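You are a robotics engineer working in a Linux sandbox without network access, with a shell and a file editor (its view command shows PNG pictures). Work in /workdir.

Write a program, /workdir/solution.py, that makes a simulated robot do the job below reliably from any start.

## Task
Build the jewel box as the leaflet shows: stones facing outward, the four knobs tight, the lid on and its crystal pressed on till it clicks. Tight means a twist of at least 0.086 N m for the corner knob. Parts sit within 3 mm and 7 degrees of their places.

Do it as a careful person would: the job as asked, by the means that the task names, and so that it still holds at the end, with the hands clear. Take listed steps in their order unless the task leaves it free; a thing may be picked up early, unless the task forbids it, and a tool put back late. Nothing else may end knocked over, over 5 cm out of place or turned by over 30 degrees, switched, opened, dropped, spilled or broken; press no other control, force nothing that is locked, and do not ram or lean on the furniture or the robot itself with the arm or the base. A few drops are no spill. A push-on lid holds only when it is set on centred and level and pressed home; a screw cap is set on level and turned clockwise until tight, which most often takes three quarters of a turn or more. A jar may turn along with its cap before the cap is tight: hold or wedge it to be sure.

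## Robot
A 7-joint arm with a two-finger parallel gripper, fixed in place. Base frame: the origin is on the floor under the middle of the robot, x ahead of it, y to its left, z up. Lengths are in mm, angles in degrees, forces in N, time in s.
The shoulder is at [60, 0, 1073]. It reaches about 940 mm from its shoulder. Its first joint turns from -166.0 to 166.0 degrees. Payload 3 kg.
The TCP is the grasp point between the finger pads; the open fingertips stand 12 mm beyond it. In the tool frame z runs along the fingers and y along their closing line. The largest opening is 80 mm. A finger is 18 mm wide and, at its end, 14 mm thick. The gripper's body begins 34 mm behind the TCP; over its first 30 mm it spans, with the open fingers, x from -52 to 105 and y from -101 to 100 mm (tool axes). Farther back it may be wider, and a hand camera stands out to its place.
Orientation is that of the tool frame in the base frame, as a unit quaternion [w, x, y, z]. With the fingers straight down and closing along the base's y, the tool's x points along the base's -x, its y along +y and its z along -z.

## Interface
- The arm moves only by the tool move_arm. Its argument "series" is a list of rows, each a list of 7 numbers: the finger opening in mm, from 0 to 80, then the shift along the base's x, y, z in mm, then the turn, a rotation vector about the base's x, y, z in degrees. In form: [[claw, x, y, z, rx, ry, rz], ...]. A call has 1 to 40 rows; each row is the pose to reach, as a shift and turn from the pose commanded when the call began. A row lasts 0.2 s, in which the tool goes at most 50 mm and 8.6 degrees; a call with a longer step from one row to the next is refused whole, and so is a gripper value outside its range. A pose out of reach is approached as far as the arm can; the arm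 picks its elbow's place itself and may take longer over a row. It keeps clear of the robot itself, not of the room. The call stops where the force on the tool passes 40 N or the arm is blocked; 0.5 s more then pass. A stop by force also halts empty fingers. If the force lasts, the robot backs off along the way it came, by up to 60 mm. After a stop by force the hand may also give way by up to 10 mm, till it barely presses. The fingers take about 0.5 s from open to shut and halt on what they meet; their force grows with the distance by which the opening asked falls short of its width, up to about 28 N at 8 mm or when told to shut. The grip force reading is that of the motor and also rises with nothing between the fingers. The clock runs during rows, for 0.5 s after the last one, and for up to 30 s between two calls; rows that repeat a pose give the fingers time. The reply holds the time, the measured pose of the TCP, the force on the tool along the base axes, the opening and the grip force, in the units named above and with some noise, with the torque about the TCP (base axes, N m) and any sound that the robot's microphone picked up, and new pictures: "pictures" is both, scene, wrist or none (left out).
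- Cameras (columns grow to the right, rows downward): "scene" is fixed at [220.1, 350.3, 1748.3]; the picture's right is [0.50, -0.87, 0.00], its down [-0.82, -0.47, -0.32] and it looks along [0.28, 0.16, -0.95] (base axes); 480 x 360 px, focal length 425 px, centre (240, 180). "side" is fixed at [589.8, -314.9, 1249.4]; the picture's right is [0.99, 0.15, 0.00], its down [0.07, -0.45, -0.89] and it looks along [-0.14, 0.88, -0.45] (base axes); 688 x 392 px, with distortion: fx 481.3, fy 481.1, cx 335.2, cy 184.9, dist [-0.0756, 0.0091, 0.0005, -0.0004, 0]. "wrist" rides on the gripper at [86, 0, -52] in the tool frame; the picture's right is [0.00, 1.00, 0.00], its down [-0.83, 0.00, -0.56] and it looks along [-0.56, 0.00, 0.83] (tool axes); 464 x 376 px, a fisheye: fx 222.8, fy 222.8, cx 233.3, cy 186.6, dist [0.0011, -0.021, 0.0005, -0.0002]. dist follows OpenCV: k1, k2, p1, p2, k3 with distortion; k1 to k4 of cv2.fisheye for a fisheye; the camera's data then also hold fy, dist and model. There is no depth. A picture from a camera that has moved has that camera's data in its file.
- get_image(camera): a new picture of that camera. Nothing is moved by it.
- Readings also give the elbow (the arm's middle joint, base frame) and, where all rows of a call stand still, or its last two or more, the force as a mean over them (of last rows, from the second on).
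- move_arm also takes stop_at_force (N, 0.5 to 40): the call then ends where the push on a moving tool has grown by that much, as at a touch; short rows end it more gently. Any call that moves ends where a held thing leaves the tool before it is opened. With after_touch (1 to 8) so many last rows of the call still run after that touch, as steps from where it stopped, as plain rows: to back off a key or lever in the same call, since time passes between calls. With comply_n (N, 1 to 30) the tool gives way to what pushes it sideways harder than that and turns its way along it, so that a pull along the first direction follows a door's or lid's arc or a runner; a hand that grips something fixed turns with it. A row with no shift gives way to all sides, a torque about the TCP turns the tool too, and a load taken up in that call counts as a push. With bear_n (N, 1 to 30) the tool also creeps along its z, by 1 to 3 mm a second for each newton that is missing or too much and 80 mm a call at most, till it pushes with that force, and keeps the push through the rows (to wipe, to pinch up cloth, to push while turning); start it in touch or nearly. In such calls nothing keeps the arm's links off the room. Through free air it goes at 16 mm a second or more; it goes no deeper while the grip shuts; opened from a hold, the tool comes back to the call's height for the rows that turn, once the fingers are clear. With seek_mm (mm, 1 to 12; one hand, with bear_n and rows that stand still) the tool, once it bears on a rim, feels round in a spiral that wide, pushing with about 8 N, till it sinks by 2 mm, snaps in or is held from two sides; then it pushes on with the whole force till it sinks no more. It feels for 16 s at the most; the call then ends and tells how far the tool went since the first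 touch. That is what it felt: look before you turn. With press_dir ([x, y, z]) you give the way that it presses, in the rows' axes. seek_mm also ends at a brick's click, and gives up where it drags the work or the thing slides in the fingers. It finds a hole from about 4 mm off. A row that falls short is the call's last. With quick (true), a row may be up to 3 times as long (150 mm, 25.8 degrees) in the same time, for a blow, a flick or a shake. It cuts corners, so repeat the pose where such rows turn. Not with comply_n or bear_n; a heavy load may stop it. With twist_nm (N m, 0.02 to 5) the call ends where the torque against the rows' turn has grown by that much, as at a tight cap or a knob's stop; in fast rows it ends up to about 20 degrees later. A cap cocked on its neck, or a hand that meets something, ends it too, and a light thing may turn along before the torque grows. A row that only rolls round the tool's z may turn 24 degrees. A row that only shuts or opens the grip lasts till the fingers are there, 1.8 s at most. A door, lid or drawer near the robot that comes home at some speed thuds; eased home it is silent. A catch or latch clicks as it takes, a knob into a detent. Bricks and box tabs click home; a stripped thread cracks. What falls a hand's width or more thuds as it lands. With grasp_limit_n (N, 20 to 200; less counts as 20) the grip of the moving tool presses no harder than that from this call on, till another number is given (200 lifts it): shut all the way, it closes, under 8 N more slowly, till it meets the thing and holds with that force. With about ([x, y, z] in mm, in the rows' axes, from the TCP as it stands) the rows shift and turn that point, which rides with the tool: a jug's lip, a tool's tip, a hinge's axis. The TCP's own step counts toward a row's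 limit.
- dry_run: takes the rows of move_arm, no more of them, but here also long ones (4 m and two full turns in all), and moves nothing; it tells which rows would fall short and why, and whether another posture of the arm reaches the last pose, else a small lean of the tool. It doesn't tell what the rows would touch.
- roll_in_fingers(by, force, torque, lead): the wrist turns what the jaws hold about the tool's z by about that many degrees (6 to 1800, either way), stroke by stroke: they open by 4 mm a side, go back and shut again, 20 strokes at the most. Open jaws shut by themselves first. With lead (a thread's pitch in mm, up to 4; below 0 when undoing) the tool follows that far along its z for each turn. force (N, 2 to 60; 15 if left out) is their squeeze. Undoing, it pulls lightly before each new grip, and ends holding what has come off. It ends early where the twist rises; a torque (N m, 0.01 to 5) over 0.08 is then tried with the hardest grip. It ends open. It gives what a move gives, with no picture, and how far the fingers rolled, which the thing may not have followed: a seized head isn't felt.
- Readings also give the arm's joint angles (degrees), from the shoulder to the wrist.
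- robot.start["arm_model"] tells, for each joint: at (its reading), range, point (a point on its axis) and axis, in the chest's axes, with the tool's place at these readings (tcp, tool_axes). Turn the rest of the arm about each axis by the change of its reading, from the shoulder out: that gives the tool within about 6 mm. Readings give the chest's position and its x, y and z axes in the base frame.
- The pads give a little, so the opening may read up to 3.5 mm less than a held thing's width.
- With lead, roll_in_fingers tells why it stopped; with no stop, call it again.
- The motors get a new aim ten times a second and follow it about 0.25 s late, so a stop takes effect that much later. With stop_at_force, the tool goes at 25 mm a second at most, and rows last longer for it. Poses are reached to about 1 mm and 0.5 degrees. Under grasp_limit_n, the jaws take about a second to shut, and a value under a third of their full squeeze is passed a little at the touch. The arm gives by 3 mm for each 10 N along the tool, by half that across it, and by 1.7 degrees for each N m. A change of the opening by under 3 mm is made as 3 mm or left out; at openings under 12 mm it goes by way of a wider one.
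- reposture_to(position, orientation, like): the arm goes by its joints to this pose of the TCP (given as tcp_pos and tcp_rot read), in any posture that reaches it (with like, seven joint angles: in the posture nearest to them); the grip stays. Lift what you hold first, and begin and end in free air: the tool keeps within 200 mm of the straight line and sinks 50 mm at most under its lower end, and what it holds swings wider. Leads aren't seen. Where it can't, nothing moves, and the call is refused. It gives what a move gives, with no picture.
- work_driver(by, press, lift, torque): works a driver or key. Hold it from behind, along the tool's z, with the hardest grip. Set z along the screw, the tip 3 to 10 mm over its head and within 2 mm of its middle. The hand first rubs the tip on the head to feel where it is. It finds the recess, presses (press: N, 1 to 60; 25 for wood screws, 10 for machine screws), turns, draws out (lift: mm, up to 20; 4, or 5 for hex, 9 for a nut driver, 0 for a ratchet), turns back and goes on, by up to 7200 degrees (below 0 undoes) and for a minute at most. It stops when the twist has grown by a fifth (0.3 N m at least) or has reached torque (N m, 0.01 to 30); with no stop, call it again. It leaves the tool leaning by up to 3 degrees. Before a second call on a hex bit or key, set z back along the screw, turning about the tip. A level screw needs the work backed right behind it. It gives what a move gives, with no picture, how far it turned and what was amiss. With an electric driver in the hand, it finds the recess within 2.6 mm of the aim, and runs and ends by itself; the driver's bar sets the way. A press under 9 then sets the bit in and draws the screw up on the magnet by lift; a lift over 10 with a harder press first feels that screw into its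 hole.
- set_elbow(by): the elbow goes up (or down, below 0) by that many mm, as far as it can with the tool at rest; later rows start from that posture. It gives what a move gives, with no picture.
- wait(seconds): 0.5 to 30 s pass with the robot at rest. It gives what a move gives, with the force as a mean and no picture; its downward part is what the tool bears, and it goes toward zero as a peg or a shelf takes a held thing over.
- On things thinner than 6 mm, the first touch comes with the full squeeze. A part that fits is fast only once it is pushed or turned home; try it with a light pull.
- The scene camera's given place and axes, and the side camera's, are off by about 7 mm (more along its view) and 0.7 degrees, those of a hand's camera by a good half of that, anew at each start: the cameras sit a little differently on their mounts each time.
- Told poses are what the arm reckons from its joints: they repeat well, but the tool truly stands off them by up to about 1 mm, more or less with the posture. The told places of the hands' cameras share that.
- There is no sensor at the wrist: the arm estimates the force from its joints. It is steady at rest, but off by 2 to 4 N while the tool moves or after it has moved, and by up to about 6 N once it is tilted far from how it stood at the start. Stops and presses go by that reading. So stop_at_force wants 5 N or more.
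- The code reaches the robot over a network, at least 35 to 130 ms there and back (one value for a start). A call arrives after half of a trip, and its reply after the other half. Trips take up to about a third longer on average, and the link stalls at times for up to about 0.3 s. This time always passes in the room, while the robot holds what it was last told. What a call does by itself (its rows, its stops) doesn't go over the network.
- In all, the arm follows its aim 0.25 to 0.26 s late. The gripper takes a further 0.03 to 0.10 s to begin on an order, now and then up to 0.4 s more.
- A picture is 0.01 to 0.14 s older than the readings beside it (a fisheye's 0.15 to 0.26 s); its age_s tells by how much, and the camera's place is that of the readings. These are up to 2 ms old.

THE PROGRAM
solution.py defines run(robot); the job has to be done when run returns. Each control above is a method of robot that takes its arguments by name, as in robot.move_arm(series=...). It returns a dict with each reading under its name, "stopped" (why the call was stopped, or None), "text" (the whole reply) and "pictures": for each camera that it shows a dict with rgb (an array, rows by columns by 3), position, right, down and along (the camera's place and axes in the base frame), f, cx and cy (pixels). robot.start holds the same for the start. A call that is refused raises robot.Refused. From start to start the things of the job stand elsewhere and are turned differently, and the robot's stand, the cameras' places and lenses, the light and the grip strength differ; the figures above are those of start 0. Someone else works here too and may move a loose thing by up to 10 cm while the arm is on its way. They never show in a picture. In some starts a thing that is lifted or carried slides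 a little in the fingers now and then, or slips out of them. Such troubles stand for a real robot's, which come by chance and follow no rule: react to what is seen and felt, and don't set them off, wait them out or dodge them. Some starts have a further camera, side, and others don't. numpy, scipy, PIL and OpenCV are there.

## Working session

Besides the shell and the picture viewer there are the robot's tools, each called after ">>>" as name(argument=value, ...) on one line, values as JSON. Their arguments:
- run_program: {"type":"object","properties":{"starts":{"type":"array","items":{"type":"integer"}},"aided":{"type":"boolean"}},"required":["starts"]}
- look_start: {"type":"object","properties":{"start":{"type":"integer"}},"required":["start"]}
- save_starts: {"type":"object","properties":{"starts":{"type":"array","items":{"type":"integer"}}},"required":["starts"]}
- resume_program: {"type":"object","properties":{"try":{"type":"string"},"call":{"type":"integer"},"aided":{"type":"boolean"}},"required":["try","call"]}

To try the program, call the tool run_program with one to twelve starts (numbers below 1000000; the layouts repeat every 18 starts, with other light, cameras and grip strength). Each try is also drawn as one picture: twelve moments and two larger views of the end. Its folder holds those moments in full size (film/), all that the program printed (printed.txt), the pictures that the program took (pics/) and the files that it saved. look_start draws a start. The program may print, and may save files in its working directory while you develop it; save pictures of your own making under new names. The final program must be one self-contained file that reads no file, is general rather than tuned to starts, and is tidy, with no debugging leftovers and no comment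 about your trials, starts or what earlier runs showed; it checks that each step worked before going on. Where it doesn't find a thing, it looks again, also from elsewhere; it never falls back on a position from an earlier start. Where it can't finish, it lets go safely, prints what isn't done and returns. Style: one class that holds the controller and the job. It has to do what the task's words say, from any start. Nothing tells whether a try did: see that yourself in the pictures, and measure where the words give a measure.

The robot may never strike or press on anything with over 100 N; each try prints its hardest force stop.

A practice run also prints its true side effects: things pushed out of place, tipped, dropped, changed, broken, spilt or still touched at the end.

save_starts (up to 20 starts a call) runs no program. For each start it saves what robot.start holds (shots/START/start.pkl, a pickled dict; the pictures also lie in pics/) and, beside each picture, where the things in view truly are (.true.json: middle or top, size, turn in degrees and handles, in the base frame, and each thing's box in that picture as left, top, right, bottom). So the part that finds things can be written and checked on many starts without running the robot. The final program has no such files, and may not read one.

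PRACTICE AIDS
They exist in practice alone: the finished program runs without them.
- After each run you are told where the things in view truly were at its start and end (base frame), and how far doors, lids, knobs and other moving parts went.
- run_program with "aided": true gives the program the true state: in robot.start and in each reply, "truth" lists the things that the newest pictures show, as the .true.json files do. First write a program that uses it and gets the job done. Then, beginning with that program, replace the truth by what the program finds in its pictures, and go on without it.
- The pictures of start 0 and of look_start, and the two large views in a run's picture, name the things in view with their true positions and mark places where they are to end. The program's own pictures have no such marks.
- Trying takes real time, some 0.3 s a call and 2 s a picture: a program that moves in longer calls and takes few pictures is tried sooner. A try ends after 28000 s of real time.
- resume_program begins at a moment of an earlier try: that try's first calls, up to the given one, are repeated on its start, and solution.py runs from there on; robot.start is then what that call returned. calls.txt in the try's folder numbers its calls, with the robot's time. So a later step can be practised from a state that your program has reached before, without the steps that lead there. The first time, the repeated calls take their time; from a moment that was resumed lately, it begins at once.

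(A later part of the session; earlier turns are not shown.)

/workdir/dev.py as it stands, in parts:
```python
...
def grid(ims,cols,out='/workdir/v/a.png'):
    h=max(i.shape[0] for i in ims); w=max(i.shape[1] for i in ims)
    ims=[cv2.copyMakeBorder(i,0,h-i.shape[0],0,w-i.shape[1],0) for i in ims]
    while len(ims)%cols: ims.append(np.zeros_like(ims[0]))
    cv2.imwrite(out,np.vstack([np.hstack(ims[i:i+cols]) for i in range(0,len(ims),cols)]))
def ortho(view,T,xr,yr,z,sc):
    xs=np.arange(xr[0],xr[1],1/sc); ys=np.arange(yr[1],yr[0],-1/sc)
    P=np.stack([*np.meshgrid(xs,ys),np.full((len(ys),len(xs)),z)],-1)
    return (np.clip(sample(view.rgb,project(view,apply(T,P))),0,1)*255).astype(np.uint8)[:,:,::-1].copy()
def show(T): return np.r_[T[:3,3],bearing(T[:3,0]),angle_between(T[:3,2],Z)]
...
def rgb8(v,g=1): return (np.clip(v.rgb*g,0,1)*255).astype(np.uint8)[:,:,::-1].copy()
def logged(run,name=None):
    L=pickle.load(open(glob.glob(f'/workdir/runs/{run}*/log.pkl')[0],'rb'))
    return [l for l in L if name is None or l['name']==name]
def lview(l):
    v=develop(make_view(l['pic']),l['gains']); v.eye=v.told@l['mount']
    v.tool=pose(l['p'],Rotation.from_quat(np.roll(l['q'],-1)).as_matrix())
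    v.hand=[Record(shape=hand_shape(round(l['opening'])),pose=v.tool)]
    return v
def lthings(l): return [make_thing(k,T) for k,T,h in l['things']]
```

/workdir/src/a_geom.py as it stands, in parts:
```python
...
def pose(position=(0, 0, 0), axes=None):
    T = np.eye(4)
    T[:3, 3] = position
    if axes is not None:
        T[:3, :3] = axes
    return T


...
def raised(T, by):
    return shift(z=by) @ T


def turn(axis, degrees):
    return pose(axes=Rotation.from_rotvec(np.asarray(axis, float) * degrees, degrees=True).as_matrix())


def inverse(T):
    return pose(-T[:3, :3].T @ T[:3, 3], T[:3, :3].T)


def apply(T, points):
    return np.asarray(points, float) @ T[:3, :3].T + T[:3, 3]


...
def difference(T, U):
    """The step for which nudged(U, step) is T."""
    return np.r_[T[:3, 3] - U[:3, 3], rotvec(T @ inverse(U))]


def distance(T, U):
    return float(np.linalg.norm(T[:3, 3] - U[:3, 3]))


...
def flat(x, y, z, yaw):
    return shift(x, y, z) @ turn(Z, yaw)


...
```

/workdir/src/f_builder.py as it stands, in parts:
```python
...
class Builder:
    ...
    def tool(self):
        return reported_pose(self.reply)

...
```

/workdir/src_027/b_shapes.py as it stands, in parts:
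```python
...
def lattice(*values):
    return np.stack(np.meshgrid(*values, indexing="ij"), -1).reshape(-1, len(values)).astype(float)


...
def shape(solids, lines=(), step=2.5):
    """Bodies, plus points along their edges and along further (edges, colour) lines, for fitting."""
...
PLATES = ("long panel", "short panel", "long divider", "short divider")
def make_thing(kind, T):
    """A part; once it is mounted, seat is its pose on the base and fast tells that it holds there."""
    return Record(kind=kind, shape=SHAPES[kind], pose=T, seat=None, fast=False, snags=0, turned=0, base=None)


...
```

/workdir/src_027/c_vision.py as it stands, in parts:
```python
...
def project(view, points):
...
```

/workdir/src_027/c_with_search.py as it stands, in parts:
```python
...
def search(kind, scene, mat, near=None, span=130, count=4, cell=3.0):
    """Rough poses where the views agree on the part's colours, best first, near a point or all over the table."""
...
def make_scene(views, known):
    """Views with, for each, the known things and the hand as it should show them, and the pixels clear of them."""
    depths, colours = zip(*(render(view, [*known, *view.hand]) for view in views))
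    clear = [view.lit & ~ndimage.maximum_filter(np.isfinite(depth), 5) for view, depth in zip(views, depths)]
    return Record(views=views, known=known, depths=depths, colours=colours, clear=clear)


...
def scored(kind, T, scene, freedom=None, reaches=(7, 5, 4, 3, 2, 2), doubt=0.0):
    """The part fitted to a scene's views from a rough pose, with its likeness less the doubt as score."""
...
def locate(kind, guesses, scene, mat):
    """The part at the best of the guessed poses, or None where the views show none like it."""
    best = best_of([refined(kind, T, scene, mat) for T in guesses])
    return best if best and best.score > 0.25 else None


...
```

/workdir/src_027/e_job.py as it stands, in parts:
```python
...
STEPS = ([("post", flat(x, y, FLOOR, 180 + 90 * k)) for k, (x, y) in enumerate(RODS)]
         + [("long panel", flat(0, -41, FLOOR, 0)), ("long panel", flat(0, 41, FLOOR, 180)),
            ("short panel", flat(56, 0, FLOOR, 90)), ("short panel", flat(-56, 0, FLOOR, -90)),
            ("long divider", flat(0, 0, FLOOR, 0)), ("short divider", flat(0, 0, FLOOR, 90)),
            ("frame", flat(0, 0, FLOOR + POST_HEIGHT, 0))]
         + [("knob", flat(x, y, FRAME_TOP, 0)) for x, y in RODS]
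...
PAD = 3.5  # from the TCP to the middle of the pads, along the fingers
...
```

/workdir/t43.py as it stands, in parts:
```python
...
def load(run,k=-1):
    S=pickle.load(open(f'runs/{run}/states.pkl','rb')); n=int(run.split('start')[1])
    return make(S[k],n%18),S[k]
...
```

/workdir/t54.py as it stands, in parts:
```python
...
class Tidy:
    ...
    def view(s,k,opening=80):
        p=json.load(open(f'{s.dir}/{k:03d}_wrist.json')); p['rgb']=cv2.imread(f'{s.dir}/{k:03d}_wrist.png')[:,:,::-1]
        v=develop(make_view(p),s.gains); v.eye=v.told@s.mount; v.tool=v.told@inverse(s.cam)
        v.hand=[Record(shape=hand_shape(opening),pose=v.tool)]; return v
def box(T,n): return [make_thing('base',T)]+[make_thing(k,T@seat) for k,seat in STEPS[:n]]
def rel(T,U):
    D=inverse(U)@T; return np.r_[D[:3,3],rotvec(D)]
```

View /workdir/v/a.png

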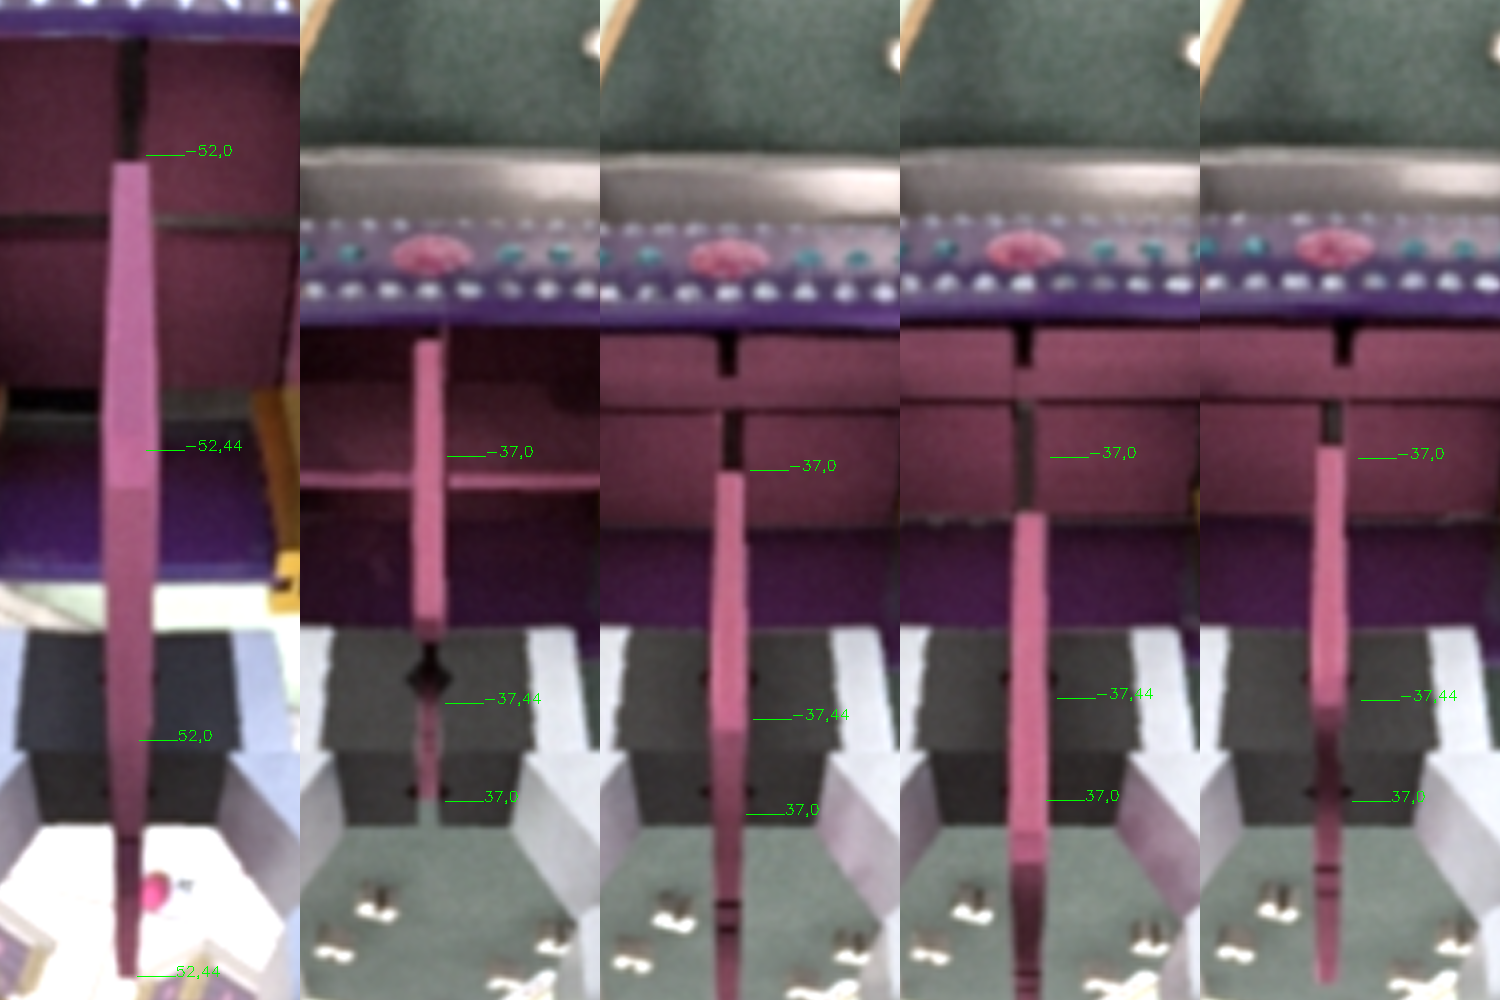

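```bash
cd /workdir && cat > t59.py <<'E'
from t54 import *
S=[]
for run in sorted(glob.glob('runs/0[12][892468]_*')):
    if not os.path.exists(run+'/log.pkl') or run[5:8] not in ('019','022','024','018'): continue
    L=pickle.load(open(run+'/log.pkl','rb'))
    for l in L:
        h=[t for t in l['things'] if t[2]]
        if h: S.append(dict(l,run=run[5:],kind=h[0][0],held=h[0][1]))
print(len(S)); import collections; print(collections.Counter(s['kind'] for s in S))
pickle.dump([s for s in S if s['kind'] in PLATES],open('held_plates.pkl','wb'))
pickle.dump([s for s in S if s['kind'] in ('lid','frame')],open('held_lids.pkl','wb'))
E
python t59.py; cat > t60.py <<'E'
from t54 import *
S=pickle.load(open('held_plates.pkl','rb'))
ims=[]
for s in S[int(sys.argv[1]):int(sys.argv[2])]:
    v=lview(s); H=make_thing(s['kind'],s['held']); L,_,h=H.shape.size
    P=project(v,apply(H.pose,lattice([-L/2,L/2],[0],[0,h]))); x=int(round(P[:,0].mean()))
    im=rgb8(v,1.3); y0=int(P[:,1].min())
    for p in P: cv2.line(im,(x+10,int(round(p[1]))),(x+15,int(round(p[1]))),(0,255,0),1)
    im=cv2.resize(im[110:360,x-15:x+15],None,fx=1.6,fy=1.6,interpolation=cv2.INTER_CUBIC)
    cv2.putText(im,str(len(ims)+int(sys.argv[1])),(2,12),0,.4,(0,255,255),1); ims.append(im)
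grid(ims,30)
E
python t60.py 60 150
```

```text
1283
Counter({'knob': 350, 'post': 306, 'long panel': 140, 'short panel': 136, 'lid': 76, 'short divider': 70, 'frame': 70, 'long divider': 68, 'crystal': 67})
```

View /workdir/v/a.png

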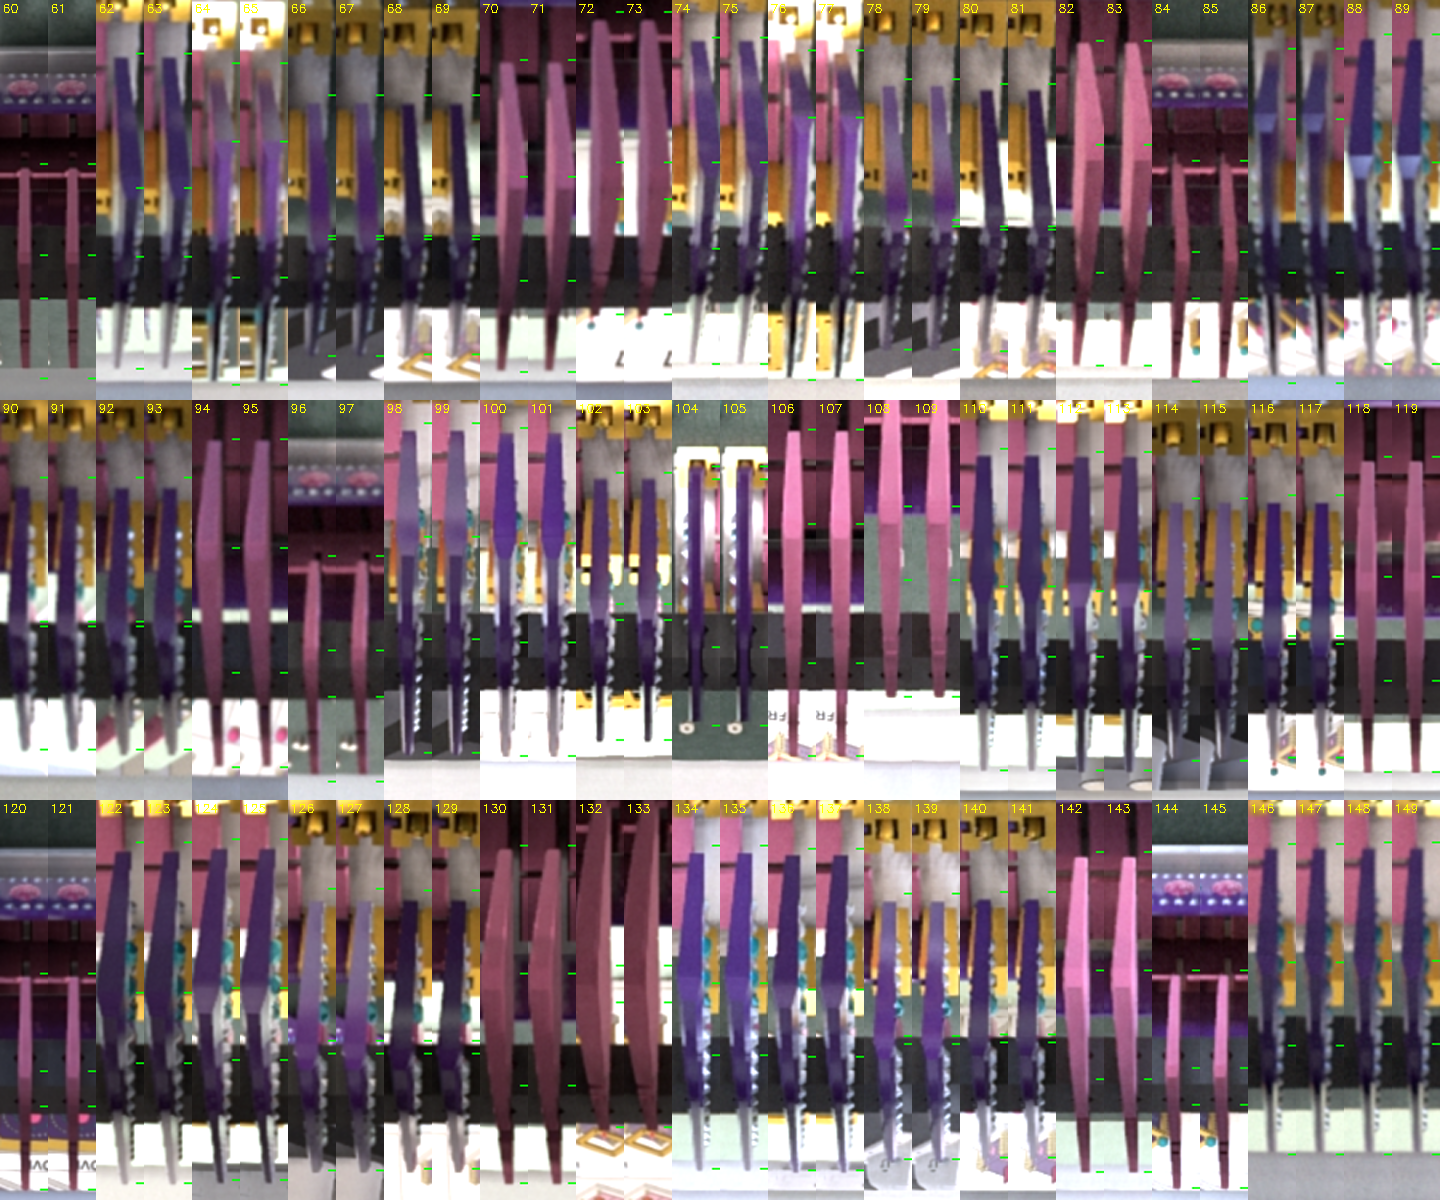

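```bash
cd /workdir
cat t48.py; cat x7.py
```

```text
from t47 import *
def allstates():
    D={}
    for f in sorted(glob.glob('runs/01[6789]*/states.pkl')):
        n=int(f.split('start')[1].split('/')[0])%18
        if '1813' in f: continue
        for s in pickle.load(open(f,'rb')): D[n,s['step']]=s
    return D
if __name__=='__main__':
    D=allstates(); seed=int(sys.argv[1]); N=int(sys.argv[2]); kinds=sys.argv[3].split(','); fails=0; t0=time.time(); ims=[]
    for trial in ([int(x) for x in sys.argv[4].split(',')] if len(sys.argv)>4 else range(N)):
        rng=np.random.default_rng(seed*1000+trial)
        kind=str(rng.choice(kinds)); keys=[k for k in sorted(D) if STEPS[k[1]][0]==kind]; n,step=keys[rng.integers(len(keys))]
        b=make(D[n,step],n); c=[q for q in b.loose if q.kind==kind]
        if not c: continue
        p=c[rng.integers(len(c))]; seat=STEPS[step][1]; old=middle(p)
        tree=cKDTree(make_world(b.mat,b.others(p)).cloud); drop=rng.random()<.6
        for _ in range(300):
            at=old+(b.base.pose[:3,3]-old)*rng.random()*drop+np.r_[rng.normal(0,35 if drop else 50,2),0]
            lean=float(rng.choice({'post':[0,90,90,90],'lid':[0],'frame':[0]}.get(kind,[0,90,90,118]))) if drop else (0 if tilt(p)<20 else 90)
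            T=flat(*at,rng.uniform(0,360))@turn(Y,lean)@shift(*-SHAPES[kind].middle)
            pts=apply(T,p.shape.points); g=ground(b.mat,pts)
            if np.ptp(g)>0: continue
            p.pose=raised(T,g[0]-pts[:,2].min()); q=apply(inverse(b.leaflet.pose),middle(p))
            if q[2]<0 and abs(q[0])<225 or apply(inverse(b.mat.pose),middle(p))[1]<-200: continue
            if (np.abs(apply(inverse(b.base.pose),middle(p))[:2])<(71,56)).all(): continue
            if tree.query(apply(p.pose,p.shape.cloud))[0].min()>4: break
        else: continue
        P=p.pose; t=time.time(); r=chain(b,p,seat); t=time.time()-t
        if r[-1]=='X' or t>40 or len(sys.argv)>4:
            fails+=r[-1]=='X'; p.pose=P; near=min(b.others(p),key=lambda t:cKDTree(apply(t.pose,t.shape.cloud)).query(middle(p))[0])
            print(trial,r,n,step,kind,lean,'drop' if drop else 'move','mat',apply(inverse(b.mat.pose),middle(p))[:2].round(),'r%.0f'%np.hypot(*(middle(p)[:2]-[60,0])),near.kind,'%.0f'%cKDTree(apply(near.pose,near.shape.cloud)).query(middle(p))[0],'t%.0f'%t,flush=True)
            ims.append(topview(b,[(middle(p),(0,0,255))],sc=.62,label='%d %s %d'%(trial,kind,lean)))
    print(fails,'of',N,time.time()-t0)
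    if ims: grid(ims[:12],3,f'v/f{seed}.png')

import zlib
class Dropper(Debug):
    def __init__(self, robot):
        super().__init__(robot)
        rng=np.random.default_rng(zlib.crc32(str(robot.start['arm_model']['point']).encode()+robot.start['pictures']['scene']['rgb'].tobytes()[:3000]))
        self.drops={int(k):(float(rng.uniform(12,40)),float(rng.choice([0,0,4]))) for k in (rng.choice([4,5,6,7]),rng.choice([8,9]))}
        self.note('drops',self.drops); self.tightened=0
    def lift(self):
        k=int(self.tag.split(':')[1]) if ':' in self.tag else -1
        if k in self.drops and self.held.kind in PLATES:
            h,s=self.drops.pop(k)
            self.go(glide(self.aim,raised(self.aim,h),step=7))
            if s and h>14: self.go([self.aim@shift(y=s)])
            part,self.held=self.held,None
            self.move([self.aim]*4,self.width+6)
            part.pose=rested(part.kind,part.pose,self.mat)
            self.note('DROP',h,s)
            raise Setback('dropped on purpose')
        super().lift()
    def tighten(self, knob):
        self.tightened+=1
        if self.tightened==1 or knob.turned>200: return super().tighten(knob)
        knob.fast=True; self.rise(50); knob.seat=raised(knob.seat,0.9); knob.pose=raised(knob.pose,5)
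    def persist(self, action, *a):
        try: super().persist(action,*a)
        except Setback:
            if not a or a[0] not in PLATES: raise
            self.note('GAVE UP STEP'); print('gave up',a[0]); self.give_up()
def run(robot):
    b=Dropper(robot)
    try: b.resume(); b.build()
    except Exception: traceback.print_exc(file=OUT); print('CRASH')
    b.finish()
```

```bash
cd /workdir && cat t47.py; grep -h -A14 'DROP' runs/018_*/out.txt | grep -v elbow | grep -E 'DROP|SETBACK|regrasp|shut|seen|lower' | cut -c1-120 | head -70
```

```text
from t43 import *
def chain(b,p,seat,n=6):
    out=[]
    for _ in range(n):
        if tilt(p)<20 and b.plan_install(p,b.base.pose@seat): return out+['I%.0f'%b.w[1]]
        plan=b.plan_regrasp(p)
        if not plan:
            near=[q for q in b.loose if q.kind in ("post","lid",*GEMS) and 0<distance(q.pose,p.pose)<150]
            bl=[] if b.takable(p) else [q for q in near if b.takable(p,q) and b.plan_regrasp(q)]
            if bl: b.forget(bl[0]); out.append('N'); continue
            b.doubt_leaflet(p); plan=b.plan_drag(p)
            if not plan: return out+['X']
            out.append('D%.0f(%.0f)'%(b.w[1],np.linalg.norm(plan[1][:3,3]))); p.pose=plan[1]@p.pose; continue
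        out.append('R%.0f(%s)'%(b.w[1],b.w[4])); T,U=plan
        g=globals().get('squared'); P=g(p,T) if g else p.pose
        P=U@inverse(T)@P
        if p.kind in GEMS:
            lean=angle_between(P[:3,2],Z); c=apply(P,p.shape.middle); rest=min((0,90,118,180),key=lambda r:abs(r-lean)) if lean>35 else 0
            P=flat(*c,bearing(P[:3,2]))@turn(Y,rest)@shift(*-p.shape.middle); P=raised(P,b.mat.pose[2,3]-apply(P,p.shape.points)[:,2].min())
        else: P=rested(p.kind,P,b.mat)
        p.pose=P
        if p.kind=='post' and tilt(p)>160: p.pose=head_toward(p,Z)
    return out+['X']
if __name__=='__main__':
  for run in ('019_start1805','019_start1808','019_start1809','019_start1813'):
    b,s=load(run); kind,seat=STEPS[s['step']]; p=[p for p in b.loose if p.kind==kind][0]
    t=time.time(); print(run,chain(b,p,seat),'%.1f'%(time.time()-t),flush=True)
 357 DROP 30.71 0.00 
 372 seen long panel True 0.87 moved 1 [ 0.9 -0.4 -1.2] yaw -0.3 tilt 0/0 
 379 shut 4.10 4 0.10 
 392 lower 0.64 [ 0.5  0.5 -0.1] [-1.1 -0.5  2. ]  TRUE [-0.7 -1.  -1.1] yaw -0.4 tilt 0/0
 425 seen short panel True 0.86 moved 2 [ 0.8 -0.4 -1.2] yaw -1.5 tilt 0/0 
 548 DROP 13.08 0.00 
 563 seen long divider True 0.90 moved 0 [ 1.  -0.2 -0.7] yaw -0.2 tilt 0/0 
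 572 shut 3.30 3 -0.41 
 586 lower 0.31 [-0.3  0.1 -0.2] [-0.8  0.7 -0.4]  TRUE [-0.3 -0.4 -0.9] yaw 0.4 tilt 0/0
 619 seen short divider True 0.90 moved 2 [ 0.8  0.1 -0.7] yaw 0.4 tilt 0/0 
 389 DROP 17.45 0.00 
 404 seen short panel True 0.82 moved 1 [ 0.8  0.5 -0.1] yaw -0.3 tilt 0/0 
 413 shut 4.00 4 -0.15 
 415 SETBACK the short panel slipped out of the fingers [316.4 703.1 859.8] [ 72.3  50.2  -3.3  73.6   3.   56.4 -66.1] 
 431 seen short panel True 0.83 moved 1 [ 0.4  0.4 -0.1] yaw 0.1 tilt 0/0 
 440 shut 4.00 4 -0.55 
 557 DROP 37.37 0.00 
 572 seen long divider True 0.88 moved 7 [ 0.4 -0.2  0.5] yaw 0.4 tilt 8/8 
 581 shut 3.20 3 -0.37 
 583 SETBACK the long divider slipped out of the fingers [408.3 610.4 856.5] [ 65.6  42.7  -4.7  87.7  -5.8  51.7 -69.8]
 599 seen long divider True 0.89 moved 7 [0.6 0.9 0.8] yaw -0.4 tilt 8/8 
 608 shut 3.20 3 0.21 
 423 DROP 31.41 0.00 
 438 seen long panel True 0.88 moved 0 [ 0.3  0.1 -0.9] yaw -0.5 tilt 0/0 
 446 shut 4.20 4 -0.17 
 462 lower 0.04 [-0.1  0.1 -0.1] [2.2 0.7 3.6]  TRUE [-0.4  1.  -1.4] yaw -0.2 tilt 0/0
 496 seen short panel True 0.87 moved 0 [-0.3 -0.  -0.9] yaw -0.4 tilt 0/0 
 669 DROP 32.32 0.00 
 684 seen short divider True 0.87 moved 1 [-0.2  0.4 -0.4] yaw -0.8 tilt 0/0 
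 692 shut 3.00 3 0.08 
 706 lower 0.11 [0.3 0.1 0.2] [ 0.9 -1.7  2.1]  TRUE [ 0.5  0.8 -0.8] yaw 0.1 tilt 0/0
 740 seen frame True 0.90 moved 1 [ 0.3 -0.  -0.4] yaw -0.2 tilt 0/0 
 332 DROP 30.38 0.00 
 347 seen long panel True 0.78 moved 4 [-0.6 -0.4 -4.6] yaw 0.5 tilt 4/9 
 355 shut 4.10 4 0.06 
 372 lower 0.43 [-0.4  0.8  0.2] [-2.7 -2.6  4.4]  TRUE [ 0.4  0.8 -4.1] yaw 0.2 tilt 0/5
 406 seen short panel True 0.84 moved 2 [ 0.8  0.4 -1. ] yaw -0.3 tilt 0/0 
 579 DROP 16.01 4.00 
 595 seen short divider True 0.69 moved 6 [-0.3  0.3 -8.7] yaw 0.3 tilt 2/0 
 604 shut 3.20 3 0.02 
 619 lower -7.03 [ 0.  -0.2  0.1] [ 0.9 -1.7  2.5]  TRUE [ 0.1 -0.2 -9. ] yaw 0.0 tilt 0/1
 619 SETBACK the short divider does not go into its place [304.6 455.8 793.4] [ 79.   28.4 -16.8 125.5  17.4  38.1   2.8
 630 lower -0.12 [ 0.6 -0.1 -0.2] [-0.8 -1.2  2.2]  TRUE [ 0.1 -0.6 -8.8] yaw 0.0 tilt 2/2
 646 seen short divider True 0.91 moved 9 [0.  0.3 0.1] yaw -0.1 tilt 0/0 
 442 DROP 14.75 0.00 
 457 seen short panel True 0.85 moved 1 [-0.6 -0.5 -1.3] yaw -0.9 tilt 0/0 
 465 shut 4.00 4 0.23 
 477 lower 0.27 [-0.4  0.6  0.1] [ 1.2 -0.8  6.7]  TRUE [ 0.   0.1 -1.5] yaw -0.5 tilt 0/0
 510 seen long divider True 0.89 moved 3 [-0.3 -0.6 -0.8] yaw -0.8 tilt 0/0 
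 523 DROP 17.10 0.00 
 537 seen long divider True 0.88 moved 8 [-0.5 -0.2  0.1] yaw -0.3 tilt 8/8 
 546 shut 3.20 3 -0.09 
 560 lower 1.27 [ 0. -0. -0.] [ 1.5 -0.2  2.5]  TRUE [-0.   0.4 -0.1] yaw 0.2 tilt 0/0
 591 seen short divider True 0.89 moved 2 [-0.4 -0.2 -0.8] yaw -0.7 tilt 0/0 
 300 DROP 20.18 0.00 
 314 seen long panel True 0.87 moved 0 [-0.3 -0.4 -1.1] yaw -0.0 tilt 0/0 
 323 shut 4.00 4 -0.07 
 334 lower 0.56 [ 0.  0. -0.] [-0.9  1.5  2.3]  TRUE [-0.1  0.  -1. ] yaw 0.2 tilt 0/0
 367 seen long panel True 0.89 moved 0 [-0.2 -0.7 -1.1] yaw -0.2 tilt 0/0 
 603 DROP 15.12 0.00 
 618 seen short divider True 0.88 moved 7 [-0.4 -0.5 -0.8] yaw -0.0 tilt 11/12 
 626 shut 3.20 3 -0.08 
 641 lower 0.59 [0.2 0.1 0.2] [-1.3  0.8  4. ]  TRUE [-0.3 -1.  -0.5] yaw 0.4 tilt 0/1
 395 DROP 32.33 0.00 
 410 seen long panel True 0.81 moved 1 [-0.7 -0.1 -0.1] yaw -0.1 tilt 3/3 
 420 shut 3.90 4 -0.08 
 432 lower 0.41 [0.3 0.4 0. ] [-1.3 -1.2  0.9]  TRUE [-0.8  0.6 -0.2] yaw -0.0 tilt 0/0
 466 seen long panel True 0.85 moved 2 [-0.2  0.5 -0.1] yaw 0.2 tilt 0/0 
 696 DROP 22.62 0.00 
 711 seen long divider True 0.87 moved 1 [-0.6  0.4  0.4] yaw -0.0 tilt 0/0 
```

```bash
cd /workdir && grep -E 'seen (long|short)' runs/*/out.txt | grep -E 'tilt ([3-9][0-9]|1[0-9][0-9])' | cut -c1-140 | head -20; echo; grep -h 'slipped' runs/0[12][0-9]_*/out.txt runs/027*/printed.txt | sed 's/.*the \(.*\) slipped.*/\1/' | sort | uniq -c; echo; for f in runs/019_* runs/022_* runs/024_*; do echo -n "${f##*start}:$(grep -c 'SETBACK.*slipped' $f/out.txt) "; done; for f in runs/027_*; do echo -n "${f##*start}:$(grep -c 'slipped' $f/printed.txt) "; done; echo; grep -h -B2 'SETBACK.*slipped' runs/02[24]_*/out.txt | cut -c1-130 | head -50
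```

```text
runs/018_start9/out.txt: 632 seen short divider True 0.63 moved 0 [ -0.   -0.1 -14.7] yaw 179.9 tilt 180/0 
runs/018_start9/out.txt: 672 seen short divider True 0.71 moved 8 [-1.8  7.1 -0.6] yaw 56.0 tilt 89/90 
runs/018_start9/out.txt: 698 seen short divider True 0.93 moved 7 [ 0.   0.4 -1.2] yaw -1.4 tilt 90/90 

      1 frame
      1 knob
      2 lid
      1 long divider
     19 post
      1 short divider
      5 short panel

1800:1 1801:0 1803:0 1805:0 1808:0 1809:2 1811:0 1813:0 1815:0 1817:0 3602:1 3605:1 3607:0 3608:0 3609:1 3610:0 3611:0 3613:0 3614:0 3616:1 5400:0 5401:0 5402:0 5403:0 5404:1 5406:3 5411:1 5412:0 5415:0 5417:0 7200:2 7205:1 7206:4 7207:1 7208:0 7209:1 7210:0 7213:0 7214:1 7216:0 
 576 shut 3.10 3 -0.23 
 577 !! stopped in row 7: the held thing left the tool; the commanded pose is now the measured one None [  4.1 542.5 852.8] [2.4 2
 577 SETBACK the short divider slipped out of the fingers [  4.1 542.5 852.8] [ 97.6  22.3  -0.4 122.1  -8.5  43.7 -32.1] , -210.0
--
 362 shut 20.10 20 0.12 
 369 !! stopped in row 20: the held thing left the tool; the commanded pose is now the measured one thud [373.  326.6 903.9] [ 0. 
 369 SETBACK the post slipped out of the fingers [373.  326.6 903.9] [  30.7    0.6   15.4  146.5   -0.4   32.8 -126.9] st positio
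--
 428 shut 4.00 4 -0.45 
 430 !! stopped in row 7: the held thing left the tool; the commanded pose is now the measured one None [280.3 682.7 859. ] [-0.3 
 430 SETBACK the short panel slipped out of the fingers [280.3 682.7 859. ] [ 65.1  44.3   8.9  84.9  -8.   51.3 -58. ] , -170.0] 
--
 242 shut 20.00 20 -0.38 
 243 !! stopped in row 7: the held thing left the tool; the commanded pose is now the measured one None [559.7 149.6 860.7] [ 0.9 
 243 SETBACK the post slipped out of the fingers [559.7 149.6 860.7] [ 40.9  17.3 -23.2 133.1  12.9  31.4 -27.8] 0] | chest positi
--
 639 shut 19.50 19.50 0.38 
 640 !! stopped in row 6: the held thing left the tool; the commanded pose is now the measured one None [507.6 318.4 829.9] [ 1.4 
 640 SETBACK the frame slipped out of the fingers [507.6 318.4 829.9] [ 30.1  23.4   5.1 127.2  -4.4  29.4 -93. ]  position: [-0.2
--
 196 shut 20.00 20 -0.36 
 200 !! stopped in row 3: the held thing left the tool; the commanded pose is now the measured one thud [256.6 550.8 903.4] [-0.1 
 200 SETBACK the post slipped out of the fingers [256.6 550.8 903.4] [ 53.7  20.   16.9 119.5  -7.8  41.5 -13.3] 0.0, 1072.8] | ch
--
 339 shut 20.00 20.00 -0.13 
 340 !! stopped in row 8: the held thing left the tool; the commanded pose is now the measured one None [451.4 223.9 833.3] [-0.5 
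 340 SETBACK the post slipped out of the fingers [451.4 223.9 833.3] [ 61.   18.9 -17.9 138.5 -58.9  49.8 -32.2] 0, -180.0] | ches
--
1275 shut 18.00 18.80 0.42 
1281 !! stopped in row 17: the force on the tool passed its limit at 49 N (the readings are from after the stop); the commanded po
1281 SETBACK the knob slipped out of the fingers [280.6 466.5 859.4] [ 68.5  22.5 -12.7 122.3  41.9  59.1   4.3] -0.0003, 1.0]] | 
--
 205 shut 20.00 20 -0.04 
 206 !! stopped in row 6: the held thing left the tool; the commanded pose is now the measured one None [432.8  90.  852.2] [ 0.6 
 206 SETBACK the post slipped out of the fingers [432.8  90.  852.2] [ 19.9  -0.1  -6.4 159.4  -1.   20.5  50.8] 0] | chest positi
```

```bash
cd /workdir && sed -n '/^ 6[0-9][0-9] /p;/^ 7[0-4][0-9] /p' runs/018_start9/out.txt | grep -v elbow | cut -c1-130 | head -30; cat > t61.py <<'E'
from t54 import *
ims=[]
for run in ('024_start5401','024_start5412'):
  L=logged(run)
  for kind,step in (('long panel',4),('short panel',6)):
    n=0
    ls=[l for l in L if l['name']=='%s:%d'%(kind,step)]
    held=[i for i,l in enumerate(ls) if any(t[2] for t in l['things'])][0]
    k=[i for i,t in enumerate(ls[held]['things']) if t[2]][0]; T=ls[held-1]['things'][k][1]
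    for l in ls[:3]:
        v=lview(l); e=apply(inverse(T),v.eye[:3,3]); 
        if abs(e[1])>50:
            ims.append(ortho(v,T@turn(X,90),(-55,55),(-5,60),2.3*(1 if e[1]<0 else -1),4))
r=Tidy('027_start7207')
V=[r.view(k) for k in (303,304,309)]; sc=make_scene(V,[]); G=locate('short panel',search('short panel',sc,r.mat,near=V[0].tool[:3,3],count=2),sc,r.mat); print(G.score,show(G.pose))
for v in V: ims.append(ortho(v,G.pose@turn(X,90),(-55,55),(-5,60),2*np.sign(-G.pose[2,1]),4))
r=Tidy('027_start7200')
V=[r.view(k) for k in (324,327,328)]; sc=make_scene(V,[]); G=locate('short panel',search('short panel',sc,r.mat,near=V[0].tool[:3,3],count=2),sc,r.mat); print(G.score,show(G.pose))
for v in V: ims.append(ortho(v,G.pose@turn(X,90),(-55,55),(-5,60),2*np.sign(-G.pose[2,1]),4))
grid(ims,3)
E
python t61.py
```

```text
 602 seen short divider True 0.87 moved 1 [-0.7 -0.1 -0.7] yaw -0.1 tilt 0/0 
 602 plan 6.06 
 609 pre 0.62 1.00 [ 0.9 -0.7  0. ] 
 613 shut 3.20 3 0.22 
 618 DROP 30.26 4.00 
 620 == short divider:9 t 718 
 632 seen short divider True 0.63 moved 0 [ -0.   -0.1 -14.7] yaw 179.9 tilt 180/0 
 632 regrasp 15.35 180.00 [45. 45.] 3 
 640 pre 0.55 1.00 [-0.8  1.  -0.2] 
 643 shut 3.20 3.00 0.13 
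 672 seen short divider True 0.71 moved 8 [-1.8  7.1 -0.6] yaw 56.0 tilt 89/90 
 672 regrasp 2.99 89.34 [78.  11.3] 0 
 684 pre 0.65 1.00 [ 0.8 -3.3 -0.2] 
 687 == short divider:9 t 779 
 698 seen short divider True 0.93 moved 7 [ 0.   0.4 -1.2] yaw -1.4 tilt 90/90 
 698 regrasp 3.03 90.00 [78. 12.] 0 
 710 pre 0.67 1.00 [ 0.1  0.4 -0.4] 
 714 shut 3.20 3.00 0.44 
 727 lower 14.07 [0.  0.1 0.1] [ 1.7  0.2 -0.7]  TRUE [-1.   0.3 -0. ] yaw -0.0 tilt 0/0
 735 !! stopped in row 3: it sank and bears again, or is held from two sides; the commanded pose is now the measured one None [170
 735 seek stopped in row 3: it sank and bears again, or is held from two sides; the commanded pose is now the measured one 
 736 lower 0.09 [ 0.9  0.3 -0.2] [-1.9  1.5  1. ]  TRUE [-1.   0.5 -0. ] yaw -0.3 tilt 0/1
0.7172477113667863 [152.64 763.74 750.   118.73  90.  ]
0.9577080582656202 [380.1  636.14 750.   130.54  90.  ]
```

View /workdir/v/a.png

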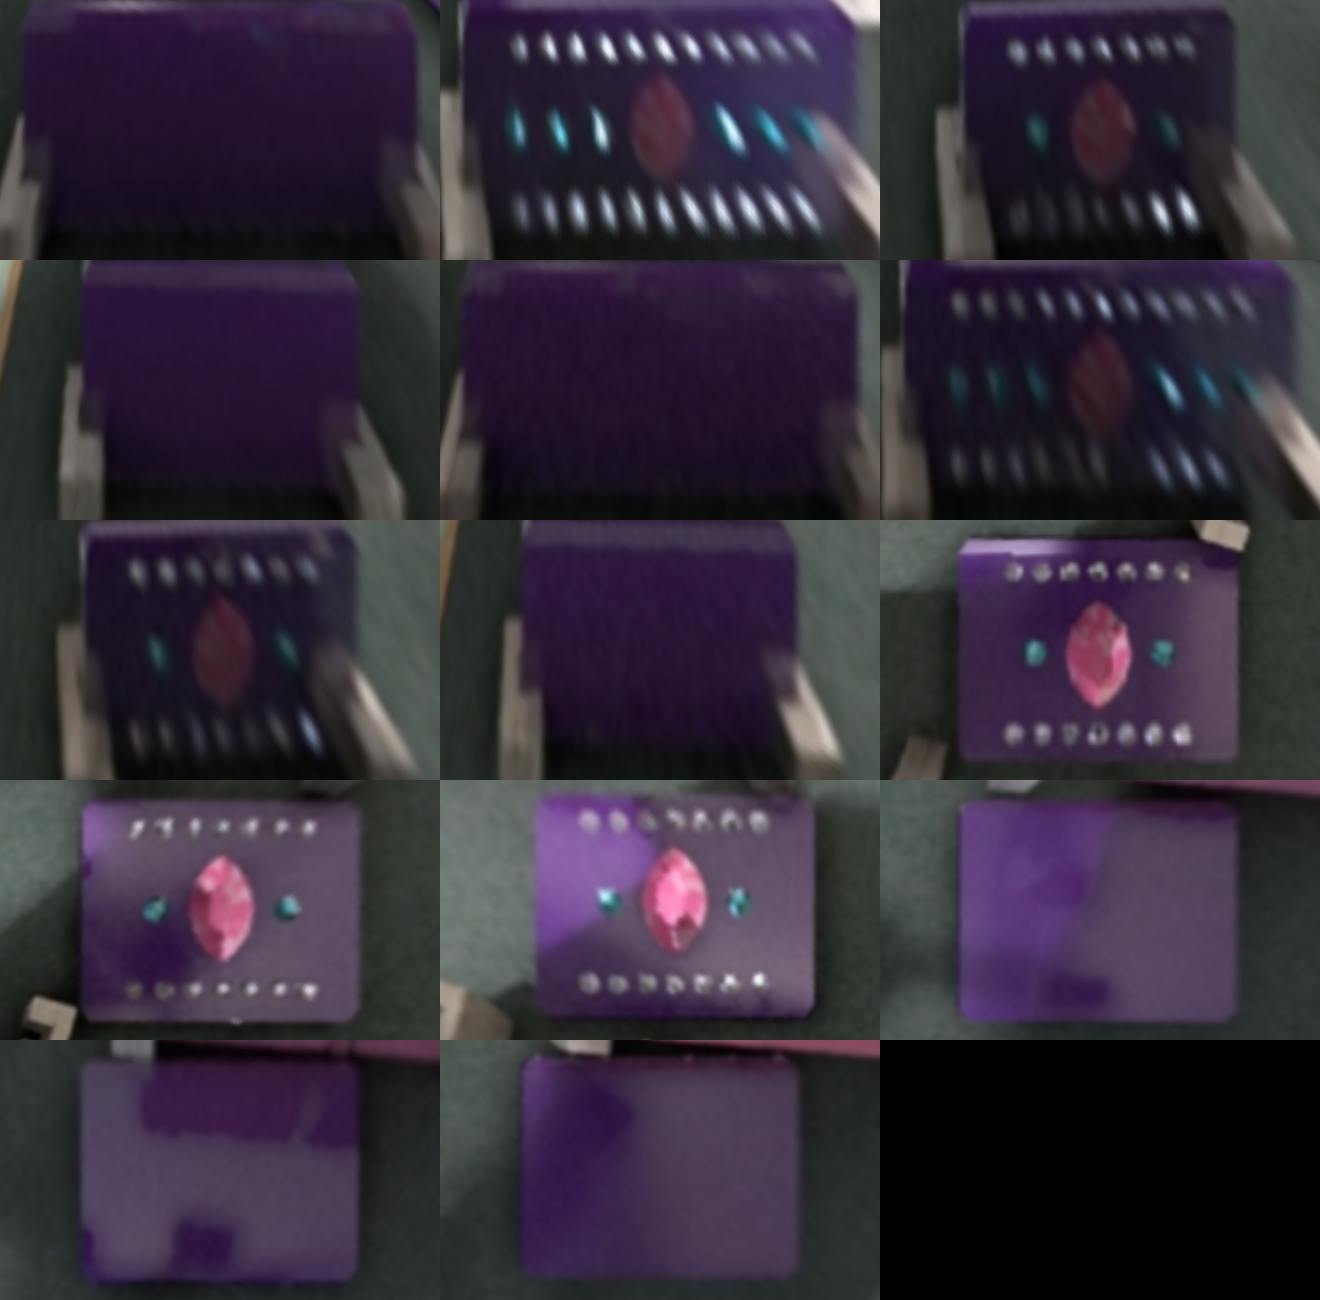

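```bash
cd /workdir && cat > t62.py <<'E'
from t54 import *
R={}
for run in sorted(glob.glob('runs/0[12][924]_*')):
    if not os.path.exists(run+'/log.pkl') or run[5:8] not in ('019','022','024'): continue
    L=pickle.load(open(run+'/log.pkl','rb'))
    for step in (0,3,10,15,16):
        kind=STEPS[step][0]; ls=[l for l in L if l['name']=='%s:%d'%(kind,step)]
        if not ls or 'seats' not in ls[-1]: continue
        l=ls[-1]; th=lthings(l); c=[t for t,s in zip(th,l['seats']) if t.kind==kind and s is not None and distance(s,STEPS[step][1])<1]
        if not c: continue
        p=c[0]; V=[lview(x) for x in ls[-2:]]; sc=make_scene(V,[t for t in th if t is not p])
        a=scored(kind,p.pose,sc,(2,2,4,1,1,2),(4,3,2,2)); b=scored(kind,p.pose,sc,(6,6,6,3,3,4) if kind in('lid','frame') else (4,4,6,1,1,4),(12,9,7,5,3,2,2))
        R.setdefault(kind,[]).append((run[5:],a.score,b.score,rel(a.pose,p.pose),rel(b.pose,p.pose)))
for k,v in R.items():
    A=np.array([x[3] for x in v]); B=np.array([x[4] for x in v]); print(k,len(v),'score',np.min([x[1] for x in v]).round(2),np.min([x[2] for x in v]).round(2))
    print('  narrow',A.mean(0),A.std(0),np.abs(A).max(0)); print('  wide  ',B.mean(0),B.std(0),np.abs(B).max(0))
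    for x in v:
        if np.hypot(*x[4][:2])>2.2 or abs(x[4][2])>1.7 and k!='post' or np.abs(x[4][3:5]).max()>1.8: print('    ',x[0],'%.2f %.2f'%x[1:3],x[3],x[4])
E
time python t62.py
```

```text
post 57 score 0.41 0.41
  narrow [-0.12 -0.11  1.36 -0.06  0.04 -0.25] [0.4  0.39 0.28 0.24 0.28 0.98] [1.47 1.07 1.8  0.74 1.01 2.96]
  wide   [-0.2  -0.14  1.34 -0.01  0.17 -1.48] [0.67 0.86 0.48 0.62 0.57 3.32] [ 2.23  3.83  1.97  3.47  1.98 11.04]
     019_start1800 0.52 0.49 [-0.85  0.37  1.55  0.34  0.58 -2.28] [-2.14 -3.59 -1.43  0.22  0.39 -2.49]
     022_start3609 0.63 0.66 [-0.28 -0.06  1.26 -0.11  0.15  0.66] [ -1.03  -2.03   0.86  -2.05   1.2  -10.52]
     022_start3610 0.64 0.63 [-0.53  0.26  1.58 -0.11  0.32 -0.54] [ -2.23  -0.73   1.05  -0.33   1.37 -11.04]
     024_start5400 0.53 0.55 [-0.59  0.15  1.38 -0.14  0.32 -1.76] [-0.29  3.83  1.2   3.47  0.04 -1.74]
     024_start5402 0.45 0.46 [-0.35 -0.47  1.28 -0.18  0.22 -0.26] [-1.35 -0.27  1.4   0.31  1.98 -5.99]
frame 26 score 0.8 0.8
  narrow [-0.16  0.01  1.08  0.05 -0.04 -0.14] [0.42 0.45 0.25 0.23 0.11 0.16] [1.19 1.14 1.48 0.56 0.26 0.39]
  wide   [-0.18  0.01  1.09  0.06 -0.06 -0.14] [0.45 0.54 0.25 0.24 0.08 0.18] [1.22 1.52 1.49 0.7  0.28 0.51]
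lid 24 score 0.7 0.71
  narrow [ 0.15  0.04  0.28 -0.2  -0.06 -0.01] [0.33 0.33 0.31 0.46 0.21 0.29] [0.77 0.58 0.65 1.42 0.63 0.7 ]
  wide   [ 0.23  0.08  0.3  -0.31  0.02  0.  ] [0.41 0.41 0.31 0.57 0.24 0.31] [1.1  0.82 0.7  1.58 0.69 0.84]
crystal 23 score 0.71 0.71
  narrow [ 0.26  0.3   0.48 -0.01  0.02  0.19] [0.6  0.61 0.2  0.11 0.11 0.56] [1.22 1.59 0.86 0.22 0.21 1.39]
  wide   [0.28 0.33 0.58 0.05 0.   0.77] [0.65 0.67 0.25 0.1  0.1  1.97] [1.34 1.73 1.07 0.28 0.21 4.56]
real	0m29.895s
user	0m37.042s
sys	0m1.780s
```

```bash
cd /workdir && cat > t63.py <<'E'
from t54 import *
S=pickle.load(open('held_lids.pkl','rb')); R={}; last=None
def one(v,kind,T,others,tag):
    sc=make_scene([v],others); drops=np.r_[0,np.arange(1,21.5)]
    s=np.array([scored(kind,raised(T,-d),sc).score for d in drops]); d=drops[s.argmax()] if s.max()>s[0]+.04 else 0
    a=scored(kind,raised(T,-d),sc,(1.5,1.5,2,.01,.01,4),(9,7,5,3,2,2))
    x=difference(a.pose,T)[[0,1,2,5]]; ax=v.tool[:2,:2]; x[:2]=x[:2]@ax
    R.setdefault(kind,[]).append(x)
    if np.abs(x).max()>1.5: print(tag,kind,'slide',d,'%.2f %.2f %.2f'%(s[0],s.max(),a.score),x)
for s in S:
    if (s['run'],s['time'])==last or s['run'][:3]=='018': continue
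    last=s['run'],s['time']; v=lview(s)
    one(v,s['kind'],s['held'],[make_thing(k,T) for k,T,h in s['things'] if not h],last)
for k,x in R.items(): x=np.array(x); print(k,len(x),np.median(x,0),1.48*np.median(np.abs(x-np.median(x,0)),0))
r=Tidy('027_start7206'); B=flat(392.08,571.12,748,-50.17); th=box(B,15); G=None
for k in (483,486,490,518):
    v=r.view(k,18)
    if G is None: G=inverse(v.tool)@flat(*v.tool[:2,3],v.tool[2,3]-PAD-19,-50.17)
    one(v,'lid',v.tool@G,th,k)
E
time python t63.py
```

```text
('019_start1808', 637.0) frame slide 0 0.85 0.85 0.93 [-2.8   0.66  0.72 -0.24]
('019_start1811', 883.3) frame slide 0 0.89 0.89 0.88 [ 1.9  -0.33  1.22 -0.6 ]
('019_start1811', 1827.4) lid slide 0 0.79 0.79 0.84 [-2.29 -0.22  0.37  3.49]
('019_start1811', 1832.8) lid slide 0 0.76 0.78 0.84 [-3.03 -0.71  0.49  3.94]
('022_start3602', 1851.3) lid slide 15.0 0.64 0.70 0.70 [  0.6    0.05 -15.54   0.9 ]
('022_start3602', 1888.6) lid slide 0 0.61 0.61 0.64 [-1.68 -0.39  1.21  0.15]
('022_start3602', 1895.0) lid slide 0 0.58 0.61 0.65 [-2.67 -0.22  1.22 -0.93]
('022_start3602', 1900.3) lid slide 0 0.61 0.61 0.67 [-2.6  -0.12  1.32 -1.65]
('022_start3609', 1690.7) lid slide 0 0.68 0.68 0.70 [-1.55  0.16 -0.26 -0.8 ]
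('022_start3613', 1904.3) lid slide 0 0.58 0.61 0.65 [-3.36 -0.1   0.17 -0.85]
('022_start3613', 1909.6) lid slide 0 0.57 0.60 0.65 [-3.46 -0.34  0.11 -0.8 ]
('022_start3613', 1915.0) lid slide 16.0 0.57 0.64 0.64 [ -0.04   0.02 -16.34   0.25]
('024_start5400', 707.7) frame slide 0 0.90 0.92 0.94 [-0.09  0.94 -2.12 -0.46]
('024_start5400', 1812.4) lid slide 0 0.68 0.68 0.69 [-1.55 -0.53  0.58  0.5 ]
('024_start5402', 1926.1) lid slide 0 0.68 0.68 0.71 [-2.05  0.23  0.19  0.87]
('024_start5404', 670.0) frame slide 0 0.90 0.90 0.94 [ 0.02  0.14  2.39 -0.38]
('024_start5404', 1763.0) lid slide 0 0.56 0.56 0.58 [-1.53  0.02  0.2   0.11]
frame 28 [-0.28 -0.02  0.7  -0.  ] [0.31 0.36 0.42 0.16]
lid 33 [-0.97  0.02  0.45  0.1 ] [0.91 0.31 0.53 0.5 ]
483 lid slide 0 0.54 0.54 0.55 [-0.87  0.21  1.66 -1.27]
486 lid slide 0 0.57 0.60 0.62 [-2.01  0.01 -1.34  2.25]
490 lid slide 17.0 0.58 0.64 0.64 [  0.35   0.05 -18.24   2.03]
518 lid slide 16.0 0.59 0.66 0.66 [  0.24  -0.09 -16.59   1.05]
real	0m19.085s
user	0m36.390s
sys	0m0.124s
```

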